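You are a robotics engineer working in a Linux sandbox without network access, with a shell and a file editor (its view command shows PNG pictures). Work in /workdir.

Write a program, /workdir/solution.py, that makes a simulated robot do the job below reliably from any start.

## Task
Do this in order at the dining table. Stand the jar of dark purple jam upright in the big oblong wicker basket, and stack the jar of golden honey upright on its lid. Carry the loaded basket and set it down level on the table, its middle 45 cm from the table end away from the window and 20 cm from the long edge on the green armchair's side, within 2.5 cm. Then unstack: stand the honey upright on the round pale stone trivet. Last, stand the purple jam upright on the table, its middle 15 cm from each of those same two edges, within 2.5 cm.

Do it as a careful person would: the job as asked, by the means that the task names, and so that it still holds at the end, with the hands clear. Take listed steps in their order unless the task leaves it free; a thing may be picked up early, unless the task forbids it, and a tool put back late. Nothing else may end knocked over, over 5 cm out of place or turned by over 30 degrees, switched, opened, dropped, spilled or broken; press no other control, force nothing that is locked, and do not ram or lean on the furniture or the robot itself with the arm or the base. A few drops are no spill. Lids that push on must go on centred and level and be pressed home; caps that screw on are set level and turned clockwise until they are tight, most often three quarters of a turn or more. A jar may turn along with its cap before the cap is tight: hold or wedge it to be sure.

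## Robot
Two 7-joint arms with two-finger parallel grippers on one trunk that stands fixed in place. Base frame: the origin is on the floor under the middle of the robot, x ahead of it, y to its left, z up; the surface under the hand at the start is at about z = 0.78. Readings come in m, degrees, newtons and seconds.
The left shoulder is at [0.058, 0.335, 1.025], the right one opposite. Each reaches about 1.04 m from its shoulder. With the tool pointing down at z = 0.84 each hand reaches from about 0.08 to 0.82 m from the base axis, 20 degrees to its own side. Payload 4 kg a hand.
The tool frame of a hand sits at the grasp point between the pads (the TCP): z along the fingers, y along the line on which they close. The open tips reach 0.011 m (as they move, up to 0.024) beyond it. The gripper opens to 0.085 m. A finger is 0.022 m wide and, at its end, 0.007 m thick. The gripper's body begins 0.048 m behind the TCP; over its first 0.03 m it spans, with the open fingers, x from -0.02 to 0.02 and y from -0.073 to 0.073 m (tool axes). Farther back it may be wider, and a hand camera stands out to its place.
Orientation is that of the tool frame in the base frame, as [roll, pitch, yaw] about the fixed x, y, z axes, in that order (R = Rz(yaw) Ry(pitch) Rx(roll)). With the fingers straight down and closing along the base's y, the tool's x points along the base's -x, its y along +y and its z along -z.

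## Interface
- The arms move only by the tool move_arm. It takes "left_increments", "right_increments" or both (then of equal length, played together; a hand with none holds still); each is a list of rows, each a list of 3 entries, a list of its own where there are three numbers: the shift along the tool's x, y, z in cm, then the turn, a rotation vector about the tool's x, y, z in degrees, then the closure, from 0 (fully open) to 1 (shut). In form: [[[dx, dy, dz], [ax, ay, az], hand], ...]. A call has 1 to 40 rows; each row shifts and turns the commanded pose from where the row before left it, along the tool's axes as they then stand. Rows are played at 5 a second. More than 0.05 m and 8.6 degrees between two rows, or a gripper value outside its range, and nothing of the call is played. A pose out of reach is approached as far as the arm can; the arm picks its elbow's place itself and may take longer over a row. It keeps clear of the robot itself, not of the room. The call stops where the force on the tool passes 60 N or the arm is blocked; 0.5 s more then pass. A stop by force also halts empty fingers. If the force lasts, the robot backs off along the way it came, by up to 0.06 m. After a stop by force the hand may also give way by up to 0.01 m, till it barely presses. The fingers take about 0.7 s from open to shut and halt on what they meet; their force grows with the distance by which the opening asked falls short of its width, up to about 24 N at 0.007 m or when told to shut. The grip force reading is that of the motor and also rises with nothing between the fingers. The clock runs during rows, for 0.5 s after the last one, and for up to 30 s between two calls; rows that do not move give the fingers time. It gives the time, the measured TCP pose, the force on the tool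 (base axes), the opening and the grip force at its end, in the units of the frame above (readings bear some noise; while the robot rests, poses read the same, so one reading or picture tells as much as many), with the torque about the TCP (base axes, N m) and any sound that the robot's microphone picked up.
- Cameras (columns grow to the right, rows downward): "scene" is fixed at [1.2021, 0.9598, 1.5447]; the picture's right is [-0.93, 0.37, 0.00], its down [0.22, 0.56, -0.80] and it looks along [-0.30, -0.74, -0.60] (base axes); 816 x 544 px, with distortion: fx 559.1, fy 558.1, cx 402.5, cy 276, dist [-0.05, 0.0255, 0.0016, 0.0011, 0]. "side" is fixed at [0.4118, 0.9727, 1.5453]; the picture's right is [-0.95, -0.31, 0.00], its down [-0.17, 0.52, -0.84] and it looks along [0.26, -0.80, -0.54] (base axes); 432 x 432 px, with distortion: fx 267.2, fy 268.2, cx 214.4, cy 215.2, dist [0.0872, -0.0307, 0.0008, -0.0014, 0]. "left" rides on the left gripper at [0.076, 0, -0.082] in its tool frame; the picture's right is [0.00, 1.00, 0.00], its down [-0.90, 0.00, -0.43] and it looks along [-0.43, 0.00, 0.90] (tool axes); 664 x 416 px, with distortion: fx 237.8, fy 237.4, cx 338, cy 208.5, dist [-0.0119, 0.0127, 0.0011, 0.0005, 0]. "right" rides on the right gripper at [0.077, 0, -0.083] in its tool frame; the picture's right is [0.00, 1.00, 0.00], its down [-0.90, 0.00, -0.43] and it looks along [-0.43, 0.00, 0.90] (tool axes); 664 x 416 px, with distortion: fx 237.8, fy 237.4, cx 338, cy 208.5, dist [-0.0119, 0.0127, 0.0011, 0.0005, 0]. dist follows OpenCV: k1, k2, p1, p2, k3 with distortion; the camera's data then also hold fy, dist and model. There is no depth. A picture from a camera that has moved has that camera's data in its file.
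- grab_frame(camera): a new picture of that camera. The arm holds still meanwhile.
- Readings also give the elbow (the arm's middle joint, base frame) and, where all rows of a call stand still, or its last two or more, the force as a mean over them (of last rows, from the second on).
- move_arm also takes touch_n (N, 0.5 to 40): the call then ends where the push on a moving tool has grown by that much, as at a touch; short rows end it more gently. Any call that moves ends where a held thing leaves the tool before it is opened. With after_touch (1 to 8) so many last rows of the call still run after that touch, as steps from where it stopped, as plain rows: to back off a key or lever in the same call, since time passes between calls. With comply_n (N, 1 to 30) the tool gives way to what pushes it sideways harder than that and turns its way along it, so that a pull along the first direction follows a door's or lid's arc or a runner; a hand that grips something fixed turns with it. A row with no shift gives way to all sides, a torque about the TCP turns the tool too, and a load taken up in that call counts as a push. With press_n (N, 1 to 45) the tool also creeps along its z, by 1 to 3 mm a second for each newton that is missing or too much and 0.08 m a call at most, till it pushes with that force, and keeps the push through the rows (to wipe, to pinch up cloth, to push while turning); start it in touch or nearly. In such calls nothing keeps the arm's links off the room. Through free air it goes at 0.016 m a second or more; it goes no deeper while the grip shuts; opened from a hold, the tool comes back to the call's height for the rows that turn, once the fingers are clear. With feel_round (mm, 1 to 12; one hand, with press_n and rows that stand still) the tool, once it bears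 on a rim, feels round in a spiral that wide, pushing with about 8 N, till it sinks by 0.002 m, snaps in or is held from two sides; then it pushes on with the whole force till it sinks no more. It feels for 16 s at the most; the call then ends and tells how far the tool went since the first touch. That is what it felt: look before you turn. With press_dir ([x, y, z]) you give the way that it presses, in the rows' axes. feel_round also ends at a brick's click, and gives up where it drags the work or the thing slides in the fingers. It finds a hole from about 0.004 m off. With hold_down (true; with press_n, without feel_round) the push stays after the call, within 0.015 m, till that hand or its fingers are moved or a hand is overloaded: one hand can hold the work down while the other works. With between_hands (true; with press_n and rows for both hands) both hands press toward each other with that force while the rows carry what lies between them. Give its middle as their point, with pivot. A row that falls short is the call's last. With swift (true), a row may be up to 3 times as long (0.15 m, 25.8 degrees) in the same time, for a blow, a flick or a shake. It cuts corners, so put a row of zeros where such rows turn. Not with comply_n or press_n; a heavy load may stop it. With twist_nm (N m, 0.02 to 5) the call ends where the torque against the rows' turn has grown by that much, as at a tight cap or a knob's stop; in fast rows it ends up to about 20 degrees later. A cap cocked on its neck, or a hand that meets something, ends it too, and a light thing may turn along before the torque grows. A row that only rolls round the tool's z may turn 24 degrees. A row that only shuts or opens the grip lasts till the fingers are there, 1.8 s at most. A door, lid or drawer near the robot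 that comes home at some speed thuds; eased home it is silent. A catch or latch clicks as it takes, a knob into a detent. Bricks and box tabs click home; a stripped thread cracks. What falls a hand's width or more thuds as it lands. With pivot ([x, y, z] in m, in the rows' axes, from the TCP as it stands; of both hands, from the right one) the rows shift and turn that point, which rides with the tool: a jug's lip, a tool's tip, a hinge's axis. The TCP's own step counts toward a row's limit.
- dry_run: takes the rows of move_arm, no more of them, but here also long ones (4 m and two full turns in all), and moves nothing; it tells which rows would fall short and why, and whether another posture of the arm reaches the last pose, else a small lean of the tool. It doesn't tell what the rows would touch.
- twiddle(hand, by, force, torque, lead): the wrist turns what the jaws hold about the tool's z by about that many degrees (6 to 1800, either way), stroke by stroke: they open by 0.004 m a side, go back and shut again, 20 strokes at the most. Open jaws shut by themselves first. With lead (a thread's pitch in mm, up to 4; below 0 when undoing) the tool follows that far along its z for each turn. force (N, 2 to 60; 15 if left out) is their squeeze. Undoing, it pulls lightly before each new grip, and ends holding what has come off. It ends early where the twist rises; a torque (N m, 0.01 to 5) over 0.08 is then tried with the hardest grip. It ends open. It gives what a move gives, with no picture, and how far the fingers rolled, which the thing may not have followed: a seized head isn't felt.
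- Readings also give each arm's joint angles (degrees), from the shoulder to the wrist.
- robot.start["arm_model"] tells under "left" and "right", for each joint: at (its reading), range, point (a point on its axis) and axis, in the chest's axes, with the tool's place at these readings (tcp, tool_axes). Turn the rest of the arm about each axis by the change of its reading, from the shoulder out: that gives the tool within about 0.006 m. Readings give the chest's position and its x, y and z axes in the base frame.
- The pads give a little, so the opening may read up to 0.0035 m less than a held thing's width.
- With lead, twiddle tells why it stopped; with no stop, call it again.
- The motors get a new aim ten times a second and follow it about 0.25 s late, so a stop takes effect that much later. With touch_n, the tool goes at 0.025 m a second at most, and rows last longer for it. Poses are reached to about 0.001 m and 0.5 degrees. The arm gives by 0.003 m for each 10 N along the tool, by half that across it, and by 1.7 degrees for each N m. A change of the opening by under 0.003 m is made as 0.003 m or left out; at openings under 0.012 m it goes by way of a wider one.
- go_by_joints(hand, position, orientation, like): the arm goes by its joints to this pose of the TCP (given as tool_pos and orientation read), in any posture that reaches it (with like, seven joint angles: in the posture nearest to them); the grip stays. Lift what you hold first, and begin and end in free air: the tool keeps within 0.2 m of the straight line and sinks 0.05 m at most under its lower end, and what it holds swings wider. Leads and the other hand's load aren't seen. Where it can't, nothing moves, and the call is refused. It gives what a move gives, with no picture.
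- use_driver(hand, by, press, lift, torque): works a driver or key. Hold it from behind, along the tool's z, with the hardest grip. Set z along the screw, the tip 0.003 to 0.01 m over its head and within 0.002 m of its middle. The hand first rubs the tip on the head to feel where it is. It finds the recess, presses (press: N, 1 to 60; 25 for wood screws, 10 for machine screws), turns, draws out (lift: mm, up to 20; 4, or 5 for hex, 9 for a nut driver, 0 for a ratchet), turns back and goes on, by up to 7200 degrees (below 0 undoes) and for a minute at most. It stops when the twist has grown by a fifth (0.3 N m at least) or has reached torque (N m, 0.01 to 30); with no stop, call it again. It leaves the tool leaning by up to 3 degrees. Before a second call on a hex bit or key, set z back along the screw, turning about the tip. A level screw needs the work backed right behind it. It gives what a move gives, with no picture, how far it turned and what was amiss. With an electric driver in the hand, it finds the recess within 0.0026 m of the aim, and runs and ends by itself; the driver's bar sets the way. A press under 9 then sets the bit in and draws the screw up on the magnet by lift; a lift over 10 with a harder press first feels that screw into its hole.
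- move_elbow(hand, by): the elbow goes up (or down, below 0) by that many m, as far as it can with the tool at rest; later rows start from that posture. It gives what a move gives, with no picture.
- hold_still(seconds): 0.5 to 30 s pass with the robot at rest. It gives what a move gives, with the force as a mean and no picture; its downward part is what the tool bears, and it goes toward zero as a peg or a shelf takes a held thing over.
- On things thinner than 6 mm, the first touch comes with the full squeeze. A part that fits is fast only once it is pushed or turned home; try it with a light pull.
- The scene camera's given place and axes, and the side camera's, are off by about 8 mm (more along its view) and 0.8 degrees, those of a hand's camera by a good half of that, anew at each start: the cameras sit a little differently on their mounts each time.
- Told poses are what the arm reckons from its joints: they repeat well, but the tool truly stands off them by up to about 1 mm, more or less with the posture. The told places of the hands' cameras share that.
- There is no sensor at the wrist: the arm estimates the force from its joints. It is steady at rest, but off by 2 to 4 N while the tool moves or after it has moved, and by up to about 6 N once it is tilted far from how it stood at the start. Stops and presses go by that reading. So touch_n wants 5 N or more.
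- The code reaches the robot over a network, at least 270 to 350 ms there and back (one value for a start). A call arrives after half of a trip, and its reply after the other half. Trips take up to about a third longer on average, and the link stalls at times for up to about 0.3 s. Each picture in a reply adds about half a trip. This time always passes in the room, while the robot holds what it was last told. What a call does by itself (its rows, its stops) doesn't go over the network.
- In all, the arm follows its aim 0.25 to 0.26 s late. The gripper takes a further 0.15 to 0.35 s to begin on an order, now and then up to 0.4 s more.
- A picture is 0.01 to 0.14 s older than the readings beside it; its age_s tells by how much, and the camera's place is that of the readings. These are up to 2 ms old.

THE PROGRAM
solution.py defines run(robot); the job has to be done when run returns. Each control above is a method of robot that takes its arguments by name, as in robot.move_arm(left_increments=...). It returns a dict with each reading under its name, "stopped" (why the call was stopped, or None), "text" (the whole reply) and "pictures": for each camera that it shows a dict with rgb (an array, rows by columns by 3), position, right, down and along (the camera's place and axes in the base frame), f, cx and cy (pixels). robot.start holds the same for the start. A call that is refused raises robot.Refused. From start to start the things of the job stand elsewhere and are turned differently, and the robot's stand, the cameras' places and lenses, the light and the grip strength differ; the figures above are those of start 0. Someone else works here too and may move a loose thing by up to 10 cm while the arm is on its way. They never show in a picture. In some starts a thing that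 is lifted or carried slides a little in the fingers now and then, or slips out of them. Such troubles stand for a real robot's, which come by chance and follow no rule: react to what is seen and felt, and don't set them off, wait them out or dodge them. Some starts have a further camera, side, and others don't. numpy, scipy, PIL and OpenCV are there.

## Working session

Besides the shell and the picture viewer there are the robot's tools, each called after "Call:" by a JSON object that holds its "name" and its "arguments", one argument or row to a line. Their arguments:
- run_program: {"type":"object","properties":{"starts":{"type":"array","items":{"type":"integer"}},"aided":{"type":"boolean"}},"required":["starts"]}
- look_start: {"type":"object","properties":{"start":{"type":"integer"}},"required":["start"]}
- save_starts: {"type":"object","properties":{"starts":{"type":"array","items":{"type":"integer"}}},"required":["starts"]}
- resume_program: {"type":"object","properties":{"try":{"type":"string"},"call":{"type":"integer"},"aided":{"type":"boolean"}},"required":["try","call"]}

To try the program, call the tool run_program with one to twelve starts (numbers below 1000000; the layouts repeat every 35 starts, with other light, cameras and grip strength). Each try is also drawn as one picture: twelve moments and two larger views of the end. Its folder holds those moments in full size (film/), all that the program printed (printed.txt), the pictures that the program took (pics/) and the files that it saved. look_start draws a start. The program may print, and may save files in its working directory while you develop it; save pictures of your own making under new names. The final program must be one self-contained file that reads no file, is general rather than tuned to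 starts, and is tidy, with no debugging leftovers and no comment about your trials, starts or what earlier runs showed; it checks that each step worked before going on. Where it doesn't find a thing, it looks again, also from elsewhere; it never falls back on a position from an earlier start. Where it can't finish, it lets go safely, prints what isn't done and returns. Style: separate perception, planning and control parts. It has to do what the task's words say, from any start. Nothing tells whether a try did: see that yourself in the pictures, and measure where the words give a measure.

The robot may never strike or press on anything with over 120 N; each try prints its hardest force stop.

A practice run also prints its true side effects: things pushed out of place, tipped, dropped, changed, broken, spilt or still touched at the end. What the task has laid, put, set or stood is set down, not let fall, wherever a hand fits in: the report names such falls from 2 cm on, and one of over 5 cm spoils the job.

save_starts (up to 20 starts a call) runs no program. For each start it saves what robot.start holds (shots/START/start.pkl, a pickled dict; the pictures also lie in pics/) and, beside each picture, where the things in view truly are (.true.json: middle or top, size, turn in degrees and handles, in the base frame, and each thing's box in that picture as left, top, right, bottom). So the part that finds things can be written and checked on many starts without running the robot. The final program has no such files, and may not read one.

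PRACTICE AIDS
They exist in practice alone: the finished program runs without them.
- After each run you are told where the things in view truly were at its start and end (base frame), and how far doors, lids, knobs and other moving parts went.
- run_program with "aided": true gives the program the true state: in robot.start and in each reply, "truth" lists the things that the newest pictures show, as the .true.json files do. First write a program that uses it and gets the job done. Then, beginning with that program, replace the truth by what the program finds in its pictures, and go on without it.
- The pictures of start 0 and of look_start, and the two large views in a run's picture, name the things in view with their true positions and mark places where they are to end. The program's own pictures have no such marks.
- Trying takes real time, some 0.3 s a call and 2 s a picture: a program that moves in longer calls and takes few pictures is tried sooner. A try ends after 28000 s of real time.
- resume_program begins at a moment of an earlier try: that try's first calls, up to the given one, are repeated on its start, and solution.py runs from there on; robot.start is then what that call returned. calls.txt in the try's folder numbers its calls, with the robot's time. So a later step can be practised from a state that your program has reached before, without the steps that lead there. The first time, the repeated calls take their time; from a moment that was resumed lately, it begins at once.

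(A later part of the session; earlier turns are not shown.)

```bash
cd /workdir; cat src/c_plan.py
```

```text
# ----------------------------------------------------------------------------
# Planning
# ----------------------------------------------------------------------------

OPEN_GAP = 0.085
TRAVEL_Z = 1.08          # an empty hand swings over everything at this height
STAND_OFF = 0.085        # a hand takes its last look from this far behind a grip
JAR_GRIP = JAR_HEIGHT - 0.024            # height of the grip over a jar's foot
JAR_TRAVEL_Z = RIM_Z + 0.025 + JAR_GRIP  # a held jar passes over the basket's rim
RIM_GRIP_Z = RIM_Z - 0.02
RIM_GRIP_HALF = BASKET_RIM - 0.008       # the wall's middle at the height of the grip
RIM_GRIP_GAP = 0.05
WALL_FLARE = 6.0
CARRY_LIFT = 0.04
PARKS = {"left": make_pose([0.40, 0.58, 1.18], -60.0, 35.0),
         "right": make_pose([0.40, -0.58, 1.18], 60.0, 35.0)}


def penalty(margin, comfortable):
    """0 for a comfortable margin, rising to 1 as it is used up, then infinite."""
    return np.where(margin < 0, np.inf, np.clip(1 - margin / comfortable, 0, 1) ** 2)


def hand_spheres(gap):
    """Spheres (x, y, z, radius in the tool frame) that cover a hand; fingers first."""
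    fingers = [(0, side * (gap / 2 + 0.005), z, 0.011)
               for side in (-1, 1) for z in (0.004, -0.014, -0.032)]
    links = [sphere for side in (-1, 1) for sphere in (
        (0, side * (gap / 2 + 0.011), -0.06, 0.02), (0, side * 0.03, -0.085, 0.026),
        (0.06, side * 0.025, -0.16, 0.028))]
    body = [(0, 0, -0.068, 0.02), (0, 0, -0.11, 0.04), (-0.04, 0, -0.115, 0.027),
            (0.082, 0, -0.095, 0.026), (0, 0, -0.16, 0.042), (0, 0, -0.21, 0.045),
            (0, 0, -0.26, 0.048), (0, 0, -0.31, 0.05)]
    return np.array(fingers + links + body)


FINGER_SPHERES = 6


def placed_spheres(poses, spheres):
    """Centres of tool-frame spheres in the base frame, one set for each pose."""
    return poses[..., None, :3] + spheres[:, :3] @ np.swapaxes(tool_axes(poses), -1, -2)


def outside_cylinder(points, foot, radius, height):
    aside = length(points[..., :2] - foot[:2]) - radius
    above = points[..., 2] - foot[2] - height
    return np.hypot(np.maximum(aside, 0), np.maximum(above, 0)) + np.minimum(np.maximum(aside, above), 0)


def outside_basket_wall(points, basket):
    share = np.clip((points[..., 2:] - TABLE_Z) / BASKET_HEIGHT, 0, 1)
    half = BASKET_FOOT + share * (BASKET_RIM - BASKET_FOOT) - BASKET_WALL / 2
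    aside = outside_oblong(basket.to_local(points[..., :2]), half)
    above = np.maximum(points[..., 2] - RIM_Z + BASKET_WALL / 2, 0)
    return np.hypot(aside, above) - BASKET_WALL / 2


def hand_clearance(poses, world, gap, on_rim=False):
    """Least distance from the hand to the things; a hand on the rim may touch it."""
    spheres = hand_spheres(gap)
    points = placed_spheres(poses, spheres)
    wall = outside_basket_wall(points, world.basket)
    if on_rim:
        wall[..., :FINGER_SPHERES] = np.inf
        wall += 0.01
    distances = [wall, points[..., 2] - TABLE_Z + 0.01]
    distances += [outside_cylinder(points, foot, JAR_RADIUS, JAR_HEIGHT) for foot in world.jars.values()]
    return (np.min(distances, axis=0) - spheres[:, 3]).min(axis=-1)


class ArmModel:
    """An arm as shoulder, raised elbow and wrist: enough to judge reach and room."""

    def __init__(self, start, hand):
        model = start["arm_model"][hand]
        to_base = lambda point: np.array(start["chest position"]) + np.array(point)
        self.shoulder, elbow, wrist = (to_base(model["point"][joint]) for joint in (1, 3, 5))
        self.upper_arm = length(elbow - self.shoulder)
        self.forearm = length(wrist - elbow)
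        self.wrist_to_tool = length(to_base(model["tcp"]) - wrist)
        self.elbow_side = UP + [0, 0.2 * np.sign(self.shoulder[1]), 0]
        self.turn_sense = np.sign(model["axis"][0][2])

    def bearing_to(self, point):
        return bearing(np.asarray(point)[..., :2] - self.shoulder[:2])

    def unwound(self, azimuth, point):
        """The azimuth as the wrist's last joint can take it at this point."""
        return self.bearing_to(point) + wrapped(azimuth - self.bearing_to(point))

    def elbow_and_wrist(self, poses):
        wrist = backed(poses, self.wrist_to_tool)[..., :3]
        span = length(wrist - self.shoulder)[..., None]
        along = (wrist - self.shoulder) / span
        out = self.elbow_side - (along @ self.elbow_side)[..., None] * along
        run = (self.upper_arm ** 2 - self.forearm ** 2 + span ** 2) / (2 * span)
        rise = np.sqrt(np.maximum(self.upper_arm ** 2 - run ** 2, 0))
        return self.shoulder + run * along + rise * out / length(out)[..., None], wrist

    def posture(self, pose):
        """Rough joint angles for the pose with the elbow up and no joint wound round."""
        elbow, wrist = self.elbow_and_wrist(pose)
        toward = self.bearing_to(wrist)
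        slope = lambda link: np.degrees(np.arctan2(link[:2] @ heading(toward), link[2])) % 360
        upper_arm = wrapped(slope(elbow - self.shoulder))
        forearm, hand = slope(wrist - elbow), slope(pose[:3] - wrist)
        return [float(angle) for angle in (self.turn_sense * toward, upper_arm, 0, forearm - upper_arm, 0,
                                           hand - forearm, self.turn_sense * (pose[3] - toward))]

    def strain(self, poses):
        """How near the poses come to the arm's limits; infinite beyond them."""
        elbow, wrist = self.elbow_and_wrist(poses)
        span = length(wrist - self.shoulder)
        forearm = (wrist - elbow) / length(wrist - elbow)[..., None]
        bend = np.degrees(np.arccos(np.clip(np.sum(forearm * tool_axes(poses)[..., 2], axis=-1), -1, 1)))
        twist = np.abs(poses[..., 3] - self.bearing_to(wrist))
        return (penalty(self.upper_arm + self.forearm - 0.01 - span, 0.045) + penalty(span - 0.265, 0.07)
                + penalty(length(wrist[..., :2] - self.shoulder[:2]) - 0.12, 0.12)
                + penalty(111 - bend, 15) + 0.3 * penalty(bend, 30) + penalty(155 - twist, 50))

    def spheres(self, poses, gap):
        """Centres and radii of spheres that cover the hand and the forearm."""
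        hand = hand_spheres(gap)
        elbow, wrist = self.elbow_and_wrist(poses)
        shares = np.linspace(0.15, 1, 6)[:, None]
        forearm = wrist[..., None, :] + shares * (elbow - wrist)[..., None, :]
        return (np.concatenate([placed_spheres(poses, hand), forearm], axis=-2),
                np.concatenate([hand[:, 3], np.full(len(shares), 0.055)]))


@dataclass
class JarPlan:
    """How one hand moves a jar: its grip poses at the pick and at the seat."""
    cost: float
    hand: str
    pick: np.ndarray
    place: np.ndarray


@dataclass
class RimGrip:
    """A hand's hold on the basket's wall, in the basket's own frame."""
    xy: np.ndarray
    azimuth: float
    lean: float
    roll: float

    def pose(self, basket, lift=0.0):
        return make_pose(at_height(basket.to_base(self.xy), RIM_GRIP_Z + lift),
                         basket.yaw + self.azimuth, self.lean, self.roll)


@dataclass
class CarryPlan:
    """Where the basket goes, and each hand's hold on it."""
    cost: float
    goal: Placement
    grips: dict


def between(start, goal, share):
    """The basket's place(s) part of the way from start to goal."""
    share = np.asarray(share)
    return Placement(start.xy + share[..., None] * (goal.xy - start.xy),
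                     start.yaw + share * (goal.yaw - start.yaw))


def peek_pose(place):
    """A pose from which the camera sees a jar's seat past the jar in the hand."""
    back = 0.03 + 0.0026 * np.maximum(place[..., 4:5], 0)
    return raised(shifted(place, at_height(-back * heading(place[..., 3]), 0.04)), JAR_TRAVEL_Z)


class Planner:
    """Chooses hands, grips and the basket's final turn by reach and clearance."""

    LEANS = np.arange(0.0, 61.0, 5.0)
    AZIMUTHS = np.arange(-140.0, 141.0, 10.0)

    def __init__(self, start):
        self.arms = {hand: ArmModel(start, hand) for hand in HANDS}

    def jar_grips(self, hand, world, foot, leans, placing):
        """For each lean, the best grip on a jar that stands at foot, and its cost."""
        arm = self.arms[hand]
        grips = make_pose(foot + JAR_GRIP * UP, arm.bearing_to(foot) + self.AZIMUTHS, leans[:, None])
        near = backed(grips, STAND_OFF)
        over = raised(shifted(grips, 0.02 * UP), JAR_TRAVEL_Z)
        passed = [grips, near, raised(near, TRAVEL_Z), over] + [peek_pose(grips)] * placing
        touchy = [grips, backed(grips, STAND_OFF / 3), backed(grips, STAND_OFF * 2 / 3), near,
                  (grips + over) / 2]
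        clearance = hand_clearance(np.array(touchy), world, OPEN_GAP).min(axis=0)
        cost = (arm.strain(np.array(passed)).max(axis=0) + 2 * penalty(clearance - 0.002, 0.025)
                + 0.3 * (self.AZIMUTHS / 90) ** 2)
        best = cost.argmin(axis=1)
        return grips[np.arange(len(leans)), best], cost.min(axis=1)

    def plan_jar(self, world, jar, seat):
        """The easiest way to move the jar upright to the seat (a point), or None."""
        others, plans = world.without(jar), []
        for hand in HANDS:
            picks, pick_cost = self.jar_grips(hand, others, world.jars[jar], self.LEANS, False)
            places, place_cost = self.jar_grips(hand, others, seat, self.LEANS, True)
            cost = pick_cost + place_cost + 0.2 * ((self.LEANS - 20) / 25) ** 2
            best = cost.argmin()
            plans.append(JarPlan(cost[best], hand, picks[best], places[best]))
        plan = min(plans, key=lambda plan: plan.cost)
        return plan if np.isfinite(plan.cost) else None

    def plan_place(self, world, jar, seat, hand, lean):
        """The grip pose that stands a jar held with this lean on the seat, or None."""
        places, cost = self.jar_grips(hand, world.without(jar), seat, np.array([lean]), True)
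        return places[0] if np.isfinite(cost[0]) else None

    def rim_holds(self, hand, world, goal, xy, outward):
        """The best few ways for a hand to hold the wall at xy all the way to goal."""
        arm, start = self.arms[hand], world.basket
        sides, leans = (grid.ravel() for grid in np.meshgrid([-1.0, 1.0], np.arange(-30.0, 41.0, 10.0)))
        halfway = between(start, goal, 0.5)
        azimuths = arm.unwound(halfway.yaw + outward + 90 * sides, halfway.to_base(xy)) - halfway.yaw
        holds = RimGrip(xy, azimuths[:, None], leans[:, None], WALL_FLARE * sides[:, None])
        way = holds.pose(between(start, goal, np.linspace(0, 1, 5)), CARRY_LIFT)
        ends = shifted(way[:, [0, -1]], -CARRY_LIFT * UP)
        poses = np.concatenate([way, ends, raised(backed(ends, STAND_OFF), TRAVEL_Z)], axis=1)
        clearance = hand_clearance(np.array([ends[:, 0], backed(ends[:, 0], STAND_OFF / 2)]),
                                   world, RIM_GRIP_GAP, on_rim=True).min(axis=0)
        cost = arm.strain(poses).max(axis=1) + penalty(clearance - 0.004, 0.016) + 0.1 * ((leans - 10) / 30) ** 2
        return [(cost[k], RimGrip(xy, azimuths[k], leans[k], WALL_FLARE * sides[k]), poses[k])
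                for k in np.argsort(cost)[:4] if np.isfinite(cost[k])]

    def arms_apart(self, left_poses, right_poses, gap):
        left, left_radii = self.arms["left"].spheres(left_poses, gap)
        right, right_radii = self.arms["right"].spheres(right_poses, gap)
        return (length(left[..., :, None, :] - right[..., None, :, :]) - left_radii[:, None] - right_radii).min()

    def plan_carry_to(self, world, goal):
        """The best two-handed hold, at opposite points of the rim, or None."""
        stations = [(np.array([along, RIM_GRIP_HALF[1]]), 90.0) for along in np.linspace(-0.12, 0.12, 9)]
        stations += [(np.array([RIM_GRIP_HALF[0], across]), 0.0) for across in np.linspace(-0.06, 0.06, 3)]
        stations += [(-xy, outward + 180) for xy, outward in stations]
        best = CarryPlan(np.inf, goal, {})
        for xy, outward in stations:
            if turned(xy, (world.basket.yaw + goal.yaw) / 2)[1] < 0.03:
                continue
            rights = self.rim_holds("right", world, goal, -xy, outward + 180)
            for left_cost, left, left_poses in self.rim_holds("left", world, goal, xy, outward):
                for right_cost, right, right_poses in rights:
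                    cost = left_cost + right_cost
                    if cost < best.cost:
                        cost += 2 * penalty(self.arms_apart(left_poses, right_poses, RIM_GRIP_GAP) - 0.03, 0.06)
                    if cost < best.cost:
                        best = CarryPlan(float(cost), goal, {"left": left, "right": right})
        return best if best.grips else None

    def basket_goals(self, world):
        """Places within the job's tolerance that leave the trivet free, with their costs."""
        spot, goals = world.spot(BASKET_SPOT), []
        for turn in np.arange(-90.0, 91.0, 7.5):
            yaw = world.basket.yaw + turn
            trivet = Placement(spot, yaw).to_local(world.trivet)
            away = -np.sign(trivet) * np.maximum(np.abs(trivet) - BASKET_FOOT + BASKET_CORNER, 1e-6)
            for shift in (0.0, 0.005, 0.01, 0.014):
                goal = Placement(spot + shift * turned(away / length(away), yaw), yaw)
                room = outside_oblong(goal.to_local(world.trivet), BASKET_FOOT) - TRIVET_RADIUS
                cost = 2 * penalty(room - 0.005, 0.015) + 0.5 * (shift / 0.014) ** 2 + 0.6 * abs(turn) / 90
                goals.append((float(cost), goal))
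        return sorted((entry for entry in goals if np.isfinite(entry[0])), key=lambda entry: entry[0])

    def plan_carry(self, world):
        """The easiest carry after which the honey can be stood on the trivet, or None."""
        best = None
        for cost, goal in self.basket_goals(world):
            if best and cost >= best.cost:
                break
            after = world.with_basket_at(goal)
            unstack = self.plan_jar(after, "honey", after.seat("trivet"))
            if unstack is None or (best and cost + unstack.cost >= best.cost):
                continue
            carry = self.plan_carry_to(world, goal)
            if carry and (best is None or cost + unstack.cost + carry.cost < best.cost):
                best = replace(carry, cost=cost + unstack.cost + carry.cost)
        return best
```

```bash
cd /workdir; cat src/d_control.py; cat src/x_truth.py; cat src/x_spy.py; cat dev/util.py
```

```text
# ----------------------------------------------------------------------------
# Control: arm motion
# ----------------------------------------------------------------------------

ROW_TIME, ROW_TURN, MAX_ROWS = 0.2, 8.0, 40
FREE_SPEED, LOADED_SPEED, CAREFUL_SPEED = 0.22, 0.15, 0.06


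def eased(count):
    """Shares of a way that starts and ends gently."""
    share = np.arange(1, count + 1) / count
    return share * share * (3 - 2 * share)


class Arms:
    """Moves the hands to poses given in the base frame."""

    def __init__(self, robot, models):
        self.robot, self.models, self.reading = robot, models, robot.start
        self.closure = dict.fromkeys(HANDS, 0.0)
        self.aim = {hand: self.measured(hand) for hand in HANDS}

    def measured(self, hand):
        point = np.array(self.reading[f"{hand}_tool_pos"])
        axes = Rotation.from_euler("xyz", self.reading[f"{hand}_orientation"], degrees=True).as_matrix()
        azimuth, roll, pitch = Rotation.from_matrix(axes * [1, -1, -1]).as_euler("ZXY", degrees=True)
        return make_pose(point, self.models[hand].unwound(azimuth, point), -pitch, roll)

    def pose(self, hand):
        """The measured place with the commanded orientation, along which rows are taken."""
        return np.concatenate([self.reading[f"{hand}_tool_pos"], self.aim[hand][3:]])

    def gap(self, hand):
        return self.reading[f"{hand}_finger_gap"]

    def rows(self, hand, path):
        poses = np.vstack([self.pose(hand), path])
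        axes = Rotation.from_matrix(tool_axes(poses))
        shifts = 100 * axes[:-1].inv().apply(np.diff(poses[:, :3], axis=0))
        turns = (axes[:-1].inv() * axes[1:]).as_rotvec(degrees=True)
        return [[shift.tolist(), turn.tolist(), self.closure[hand]] for shift, turn in zip(shifts, turns)]

    def play(self, paths, **options):
        """Play one pose a row for each hand; returns why the call stopped, or None."""
        increments = {f"{hand}_increments": self.rows(hand, path) for hand, path in paths.items()}
        self.reading = self.robot.move_arm(**increments, **options)
        stopped = self.reading["stopped"]
        for hand, path in paths.items():
            kept_its_turn = not stopped or ("touch_n" in options and "measured one" not in stopped)
            self.aim[hand] = np.array(path[-1]) if kept_its_turn else self.measured(hand)
        return stopped

    def follow(self, paths):
        """Play the paths through free air, and check that the hands got there."""
        stopped = self.play(paths)
        if stopped:
            raise Setback(stopped)
        for hand, path in paths.items():
            error = self.measured(hand) - path[-1]
            if length(error[:3]) > 0.008 or length(wrapped(error[3:])) > 4:
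                self.aim[hand] = self.measured(hand)
                raise Setback(f"the {hand} hand fell short of its pose")

    def move(self, goals, speed=FREE_SPEED):
        """Move the hands together, each on a straight line."""
        ways = {hand: goal - self.pose(hand) for hand, goal in goals.items()}
        steps = max(max(length(way[:3]) / (speed * ROW_TIME), np.abs(way[3:]).sum() / ROW_TURN)
                    for way in ways.values())
        if steps * speed * ROW_TIME < 0.001:
            return
        count = max(2, int(np.ceil(1.5 * steps)))
        if count > MAX_ROWS:
            self.move({hand: goals[hand] - way / 2 for hand, way in ways.items()}, speed)
            self.move(goals, speed)
        else:
            self.follow({hand: self.pose(hand) + eased(count)[:, None] * way for hand, way in ways.items()})

    def swing(self, hand, goal):
        """Bring an empty hand up and across to over the goal, with the elbow up."""
        self.move({hand: raised(self.pose(hand), TRAVEL_Z)})
        goal = raised(goal, TRAVEL_Z)
        orientation = Rotation.from_matrix(tool_axes(goal)).as_euler("xyz", degrees=True)
        try:
            self.reading = self.robot.go_by_joints(hand=hand, position=goal[:3].tolist(), orientation=orientation.tolist(),
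                                                   like=self.models[hand].posture(goal))
        except self.robot.Refused as e:
            print('REFUSED', e)
            self.move({hand: goal})
            return
        print('like', np.round(self.models[hand].posture(goal)), self.reading[f'{hand}_elbow'], self.models[hand].elbow_and_wrist(goal)[0])
        self.aim[hand] = goal
        if self.reading["stopped"]:
            self.aim[hand] = self.measured(hand)
            raise Setback(self.reading["stopped"])

    def travel(self, goals):
        for hand, goal in goals.items():
            self.swing(hand, goal)
        self.move(goals)

    def reaches(self, paths):
        """Whether the hands, from their present postures, can pass through these poses."""
        reply = self.robot.dry_run(**{f"{hand}_increments": self.rows(hand, path) for hand, path in paths.items()})
        print('DRY', reply['text'][:400])
        return "fall short" not in reply["text"]

    def feel(self, shifts, force, step=0.002):
        """Shift the hands slowly till something resists; True if it did."""
        count = int(np.clip(np.ceil(max(map(length, shifts.values())) / step), 1, MAX_ROWS))
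        shares = np.arange(1, count + 1)[:, None] / count
        paths = {hand: shifted(np.tile(self.pose(hand), (count, 1)), shares * shift)
                 for hand, shift in shifts.items()}
        return self.play(paths, touch_n=force) is not None

    def set_gap(self, hands, gap):
        for hand in hands:
            self.closure[hand] = float(1 - gap / OPEN_GAP)
        self.play({hand: [self.pose(hand)] * 2 for hand in hands})

    def back_off(self, hands):
        self.move({hand: backed(self.pose(hand), STAND_OFF) for hand in hands}, LOADED_SPEED)


# ----------------------------------------------------------------------------
# Control: the steps of the job
# ----------------------------------------------------------------------------

SURVEYS = (
    ({"left": ([0.30, 0.36, 1.25], -90, 25), "right": ([0.45, -0.30, 1.30], 90, 25)},
     {"left": ([0.46, 0.24, 1.25], 0, 25), "right": ([0.33, -0.15, 1.30], 0, 15)},
     {"left": ([0.66, 0.18, 1.22], -10, 35), "right": ([0.55, -0.22, 1.25], 20, 35)}),
)
CAMERA_ON_TOOL = np.array([0.076, 0.0, -0.082])


def viewing_pose(camera_point, azimuth, lean):
    """The tool pose that puts its camera at this point."""
    pose = make_pose(camera_point, azimuth, lean)
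    return shifted(pose, -tool_axes(pose) @ CAMERA_ON_TOOL)


class Job:
    def __init__(self, robot):
        self.planner = Planner(robot.start)
        self.arms = Arms(robot, self.planner.arms)
        self.eyes = Eyes(robot)
        self.world = World()

    def survey(self):
        views = self.eyes.start_views()
        for stations in SURVEYS[0]:
            self.arms.travel({hand: viewing_pose(*station) for hand, station in stations.items()})
            views += [self.eyes.look(hand, 'survey') for hand in stations]
        self.world = self.eyes.survey(views)

    def clear_way_for(self, hand):
        for other in HANDS:
            if other != hand and length(self.arms.pose(other)[:3] - PARKS[other][:3]) > 0.02:
                self.arms.travel({other: PARKS[other]})

    def pick_jar(self, jar, support):
        arms, world = self.arms, self.world
        for _ in range(3):
            plan = self.planner.plan_jar(world, jar, world.seat(support))
            if plan is None:
                raise Setback(f"no hand can take the {jar} to the {support}")
            hand = plan.hand
            self.clear_way_for(hand)
            arms.travel({hand: backed(plan.pick, STAND_OFF)})
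            arms.reaches({hand: [plan.pick, raised(plan.pick, JAR_TRAVEL_Z), peek_pose(plan.place), raised(plan.place, JAR_TRAVEL_Z), plan.place, backed(plan.place, STAND_OFF)]})
            seen = self.eyes.jar([self.eyes.look(hand, 'near')], jar, world.jars[jar])
            shift, world.jars[jar] = seen - world.jars[jar], seen
            if length(shift) < 0.012:
                break
        else:
            raise Setback(f"the {jar} keeps moving")
        grip = shifted(plan.pick, shift)
        arms.move({hand: backed(grip, 0.055)}, LOADED_SPEED)
        if arms.feel({hand: grip[:3] - arms.pose(hand)[:3]}, 12, step=0.005):
            raise Setback(f"the hand met something on its way to the {jar}")
        self.eyes.look(hand, 'grip')
        arms.set_gap([hand], 0.0)
        if not 0.058 < arms.gap(hand) < 0.074:
            raise Setback(f"the fingers did not close on the {jar}")
        return plan

    def move_jar(self, jar, support):
        arms, world = self.arms, self.world
        plan = self.pick_jar(jar, support)
        hand, place = plan.hand, plan.place
        arms.move({hand: raised(shifted(arms.pose(hand), 0.02 * UP), JAR_TRAVEL_Z)}, LOADED_SPEED)
        arms.move({hand: peek_pose(place)}, LOADED_SPEED)
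        view = self.eyes.look(hand, 'peek')
        self.eyes.look(HANDS[hand == 'left'], 'watch')
        self.eyes.refresh(world, support, [view])
        foot = self.eyes.held_jar(view, jar, arms.pose(hand))
        hang = foot - arms.pose(hand)[:3]
        place = np.concatenate([world.seat(support) - hang, place[3:]])
        arms.move({hand: raised(shifted(place, 0.02 * UP), JAR_TRAVEL_Z)}, LOADED_SPEED)
        arms.move({hand: shifted(place, 0.012 * UP)}, 0.1)
        self.eyes.look(hand, 'hover')
        touched = arms.feel({hand: -0.024 * UP}, 6)
        print('set down', touched, arms.pose(hand)[:3] - place[:3])
        arms.set_gap([hand], OPEN_GAP)
        arms.back_off([hand])
        world.jars[jar] = self.eyes.jar([self.eyes.look(hand, 'after')], jar, world.seat(support))
        print('placed', jar, world.jars[jar] - world.seat(support))

    def carry_basket(self):
        arms, world = self.arms, self.world
        for _ in range(3):
            plan = self.planner.plan_carry(world)
            if plan is None:
                raise Setback("no way to carry the basket")
            print(plan)
            arms.travel({hand: backed(grip.pose(world.basket), STAND_OFF) for hand, grip in plan.grips.items()})
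            arms.reaches({hand: [grip.pose(world.basket), *grip.pose(between(world.basket, plan.goal, np.linspace(0, 1, 7)), CARRY_LIFT), grip.pose(plan.goal)] for hand, grip in plan.grips.items()})
            before = world.basket
            self.eyes.refresh(world, "basket", [self.eyes.look(hand, 'rim') for hand in HANDS])
            if length(world.basket.xy - before.xy) < 0.012:
                break
        arms.set_gap(HANDS, RIM_GRIP_GAP)
        grips = {hand: grip.pose(world.basket) for hand, grip in plan.grips.items()}
        arms.move({hand: backed(grip, 0.055) for hand, grip in grips.items()}, LOADED_SPEED)
        if arms.feel({hand: grip[:3] - arms.pose(hand)[:3] for hand, grip in grips.items()}, 12, step=0.005):
            raise Setback("a hand met something on its way to the basket's rim")
        arms.set_gap(HANDS, 0.0)
        start = world.basket
        holds = {hand: replace(grip, xy=start.to_local(arms.pose(hand)[:2]), azimuth=arms.pose(hand)[3] - start.yaw)
                 for hand, grip in plan.grips.items()}
        arms.move({hand: hold.pose(start, CARRY_LIFT) for hand, hold in holds.items()}, 0.04)
        [self.eyes.look(hand, 'lifted') for hand in HANDS]
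        arms.follow({hand: hold.pose(between(start, plan.goal, eased(MAX_ROWS)), CARRY_LIFT) for hand, hold in holds.items()})
        [self.eyes.look(hand, 'carried') for hand in HANDS]
        arms.move({hand: hold.pose(plan.goal, 0.01) for hand, hold in holds.items()}, 0.04)
        arms.feel(dict.fromkeys(HANDS, -0.02 * UP), 6)
        arms.set_gap(HANDS, RIM_GRIP_GAP)
        arms.back_off(HANDS)
        arms.set_gap(HANDS, OPEN_GAP)
        self.world = world.with_basket_at(plan.goal)
        self.eyes.refresh(self.world, "basket", [self.eyes.look(hand, 'rim after') for hand in HANDS])
        print('basket off', self.world.basket.xy - plan.goal.xy, self.world.basket.yaw - plan.goal.yaw)
        arms.travel(PARKS)

    def run(self):
        self.survey()
        self.move_jar("jam", "basket")
        self.move_jar("honey", "jam")
        self.carry_basket()
        self.move_jar("honey", "trivet")
        self.move_jar("jam", "table")
        self.arms.travel(PARKS)


def run(robot):
    Job(robot).run()
import json
NAMES={'jam':'jar of plum jam','honey':'jar of honey'}
class Eyes:
    def __init__(s,robot):
        s.robot=robot; s.T={}; s.take(robot.start); s.n=0
    def take(s,r):
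        for t in r.get('truth',[]):
            if t['name']=='dining table': s.corner=np.array(t['top'][:2])+[-0.67,0.18]
            elif 'centre' in t and 'yaw' in t: s.T[t['name']]=t
    def start_views(s): return []
    def look(s,hand,tag):
        r=s.robot.grab_frame(camera=hand); s.take(r)
        rec={'hand':hand,'tag':tag,'corner':list(s.corner),'truth':{k:[*v['centre'],v['yaw'],v['tilt']] for k,v in s.T.items() if k.startswith(('jar of','wicker b','round t'))},'reading':{k:v for k,v in s.robot.last.items() if k.endswith(('_pos','tion','gap'))}}
        open('log.jsonl','a').write(json.dumps(rec)+'\n')
    def foot(s,jar): return np.array(s.T[NAMES[jar]]['centre'])-JAR_HEIGHT/2*UP
    def basket(s,yaw=0):
        t=s.T['wicker basket']; return Placement(np.array(t['centre'][:2]),yaw+wrapped(t['yaw']-yaw,180))
    def survey(s,views):
        return World(Placement(s.corner,0.),s.basket(),np.array(s.T['round trivet']['centre'][:2]),{j:s.foot(j) for j in NAMES})
    def jar(s,views,jar,guess): return s.foot(jar)
    def held_jar(s,view,jar,pose): return s.foot(jar)
    def refresh(s,world,support,views):
        if support=='basket':
            world.basket=s.basket(world.basket.yaw)
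            for j in NAMES: world.jars[j]=s.foot(j)
        if support=='jam': world.jars['jam']=s.foot('jam')
        if support=='trivet': world.trivet=np.array(s.T['round trivet']['centre'][:2])


import json, time
np.set_printoptions(precision=4, suppress=True, linewidth=200)
class Spy:
    def __init__(s, robot):
        s.r=robot; s.start=robot.start; s.last=robot.start; s.Refused=robot.Refused; s.seen={}; s.note(robot.start); s.n=0
    def note(s,r):
        for t in r.get('truth',[]):
            if 'centre' in t and t['name'].startswith(('jar of','wicker b','round t')):
                v=(t['centre'],t['yaw'],t['tilt'])
                if s.seen.get(t['name'])!=v: print('      T',t['name'],*v)
                s.seen[t['name']]=v
    def __getattr__(s,name):
        f=getattr(s.r,name)
        def g(**kw):
            r=f(**kw); s.n+=1
            if 'time_s' in r:
                s.last=r
                for h in HANDS:
                    if h+'_increments' in kw or name!='move_arm':
                        print(f"  #{s.n} {r['time_s']} {h[0]} n{len(kw.get(h+'_increments',[]))}",r[h+'_tool_pos'],r[h+'_orientation'],'F',r[h+'_contact_force'],'M',r[h+'_moment'],'g',r[h+'_finger_gap'],r[h+'_grasp_force'],'J',[round(a) for a in r[h+'_joint angles']],(r['stopped'] or '')[:110],[(k,v) for k,v in r.items() if 'sound' in k or 'heard' in k or 'short' in k] or '')
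            s.note(r)
            return r
        return g
_run=run
def run(robot):
    t=time.time()
    try: _run(Spy(robot))
    finally: print('real time',round(time.time()-t),'cpu',round(time.process_time()))
import pickle,json,glob,os,cv2,numpy as np
def load_start(n):
    return pickle.load(open(f'/workdir/shots/{n}/start.pkl','rb'))
def truth(n):
    th={}
    for f in glob.glob(f'/workdir/shots/{n}/pics/*.true.json'):
        for t in json.load(open(f))['things']:
            if t['name']=='dining table': th['corner']=np.array(t['top'][:2])+[-0.67,0.18]
            elif 'centre' in t: th[t['name']]=np.array(t['centre'])
    return th
def load_pic(path):
    d=json.load(open(path[:-4]+'.json'))
    d={k:(np.array(v) if isinstance(v,list) else v) for k,v in d.items()}
    d['rgb']=cv2.imread(path)[:,:,::-1].copy()
    return d
def proj(p,P):
    q=(np.asarray(P)-p['position'])@np.array([p['right'],p['down'],p['along']]).T
    x,y=q[...,0]/q[...,2],q[...,1]/q[...,2]
    k1,k2,p1,p2,k3=p.get('dist',[0]*5)
    r=x*x+y*y; s=1+k1*r+k2*r*r+k3*r**3
    return np.stack([p['f']*(x*s+2*p1*x*y+p2*(r+2*x*x))+p['cx'],p.get('fy',p['f'])*(y*s+p1*(r+2*y*y)+2*p2*x*y)+p['cy']],-1)
def ortho(p,z,x0,x1,y0,y1,res):
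    X,Y=np.meshgrid(np.arange(x1,x0,-res),np.arange(y1,y0,-res),indexing='ij')
    uv=proj(p,np.stack([X,Y,np.full_like(X,z)],-1)).astype(np.float32)
    return cv2.remap(p['rgb'],uv[...,0],uv[...,1],cv2.INTER_CUBIC)
```

```bash
cd /workdir; cat dev/grid.py; ls runs/006_start2/pics | head -80; head -c 1500 runs/006_start2/log.jsonl; echo; cat runs/006_start2/pics/000_left.json; ls runs/006_start2; cat runs/006_start2/calls.txt | head -30
```

```text
import sys,cv2,numpy as np
out=sys.argv[1]; cols=int(sys.argv[2]); W=int(sys.argv[3])
ims=[]
for f in sys.argv[4:]:
    im=cv2.imread(f)
    im=cv2.resize(im,(W,int(W*im.shape[0]/im.shape[1])),interpolation=cv2.INTER_AREA if W<im.shape[1] else cv2.INTER_CUBIC)
    cv2.putText(im,'/'.join(f.split('/')[-3::2]),(5,15),0,0.45,(0,255,0),1)
    ims.append(im)
H=max(i.shape[0] for i in ims)
ims=[cv2.copyMakeBorder(i,0,H-i.shape[0],0,0,0) for i in ims]
while len(ims)%cols: ims.append(np.zeros_like(ims[0]))
cv2.imwrite(out,np.vstack([np.hstack(ims[i:i+cols]) for i in range(0,len(ims),cols)]))
000_left.json
000_left.png
000_right.json
000_right.png
000_scene.json
000_scene.png
000_side.json
000_side.png
004_left.json
004_left.png
005_right.json
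005_right.png
010_left.json
010_left.png
011_right.json
011_right.png
015_left.json
015_left.png
016_right.json
016_right.png
022_left.json
022_left.png
026_left.json
026_left.png
032_left.json
032_left.png
033_right.json
033_right.png
037_left.json
037_left.png
042_left.json
042_left.png
048_left.json
048_left.png
052_left.json
052_left.png
057_left.json
057_left.png
058_right.json
058_right.png
062_left.json
062_left.png
067_left.json
067_left.png
075_left.json
075_left.png
076_right.json
076_right.png
083_left.json
083_left.png
084_right.json
084_right.png
087_left.json
087_left.png
088_right.json
088_right.png
095_left.json
095_left.png
096_right.json
096_right.png
106_left.json
106_left.png
109_left.json
109_left.png
114_left.json
114_left.png
115_right.json
115_right.png
119_left.json
119_left.png
123_left.json
123_left.png
130_right.json
130_right.png
134_right.json
134_right.png
138_right.json
138_right.png
139_left.json
139_left.png
{"hand": "left", "tag": "survey", "corner": [0.17999999999999994, 0.36], "truth": {"jar of plum jam": [0.582, 0.211, 0.827, -45.0, 0], "jar of honey": [0.459, 0.076, 0.827, 108.0, 0], "wicker basket": [0.595, -0.116, 0.845, 180.0, 0], "round trivet": [0.904, 0.031, 0.79, 169.0, 0]}, "reading": {"left_tool_pos": [0.3, 0.3944, 1.1434], "left_orientation": [179.9, -24.9, -89.8], "left_finger_gap": 0.0851, "right_tool_pos": [0.4504, -0.3338, 1.1931], "right_orientation": [-180.0, -24.9, 89.8], "right_finger_gap": 0.0851, "chest position": [-0.0001, -0.0001, 1.0247]}}
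{"hand": "right", "tag": "survey", "corner": [0.17999999999999994, 0.36], "truth": {"jar of plum jam": [0.582, 0.211, 0.827, -45.0, 0], "jar of honey": [0.459, 0.076, 0.827, 108.0, 0], "wicker basket": [0.595, -0.116, 0.845, 180.0, 0], "round trivet": [0.904, 0.031, 0.79, 169.0, 0]}, "reading": {"left_tool_pos": [0.3, 0.3944, 1.1434], "left_orientation": [179.9, -24.9, -89.8], "left_finger_gap": 0.0851, "right_tool_pos": [0.4504, -0.3338, 1.1931], "right_orientation": [-180.0, -24.9, 89.8], "right_finger_gap": 0.0851, "chest position": [-0.0001, -0.0001, 1.0247]}}
{"hand": "left", "tag": "survey", "corner": [0.17999999999999994, 0.36], "truth": {"jar of plum jam": [0.582, 0.211, 0.827, -45.0, 0], "jar of honey": [0.459, 0.076, 0.827, 108.0, 0], "wicker basket": [0.595, -0.116, 0.845, 180.0, 0], "round trivet": [0.904, 0.031, 0.79, 169.0, 0]}, "reading": {"left_tool_pos": [0.4264, 0.24, 1.1435], "left_orientation": [-
{"position": [0.3723, 0.304, 1.1804], "right": [0.0013, 1.0, -0.0], "down": [0.9024, -0.0012, 0.4308], "along": [0.4308, -0.0005, -0.9024], "f": 237.8, "cx": 338.0, "cy": 208.5, "fy": 237.4, "dist": [-0.0119, 0.0127, 0.0011, 0.0005, 0], "model": "radial", "age_s": 0.041}calls.txt
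film
film.png
log.jsonl
pics
printed.txt
solution.py
1 7.5 s go_by_joints
2 11.6 s go_by_joints
3 11.9 s grab_frame
4 12.4 s grab_frame
5 21.1 s go_by_joints
6 29.7 s go_by_joints
7 30.0 s grab_frame
8 30.5 s grab_frame
9 32.8 s go_by_joints
10 37.1 s go_by_joints
11 37.5 s grab_frame
12 38.0 s grab_frame
13 43.6 s go_by_joints
14 45.5 s go_by_joints
15 47.5 s move_arm
16 47.8 s dry_run
17 48.2 s grab_frame
18 49.6 s move_arm
19 52.8 s move_arm
20 53.1 s grab_frame
21 55.5 s move_arm
22 58.0 s move_arm
23 61.8 s move_arm
24 62.1 s grab_frame
25 62.6 s grab_frame
26 64.8 s move_arm
27 68.0 s move_arm
28 68.3 s grab_frame
29 70.6 s move_arm
30 72.2 s move_arm
```

```bash
cd /workdir; mkdir -p tmp; python dev/grid.py tmp/a.png 3 664 runs/006_start2/pics/000_left.png runs/006_start2/pics/000_right.png runs/006_start2/pics/00[45]*.png runs/006_start2/pics/01[0156]*.png runs/006_start2/pics/022_left.png; python dev/grid.py tmp/b.png 3 664 $(ls runs/006_start2/pics/*.png | sed -n 12,23p)
```

```text
(no output)
```

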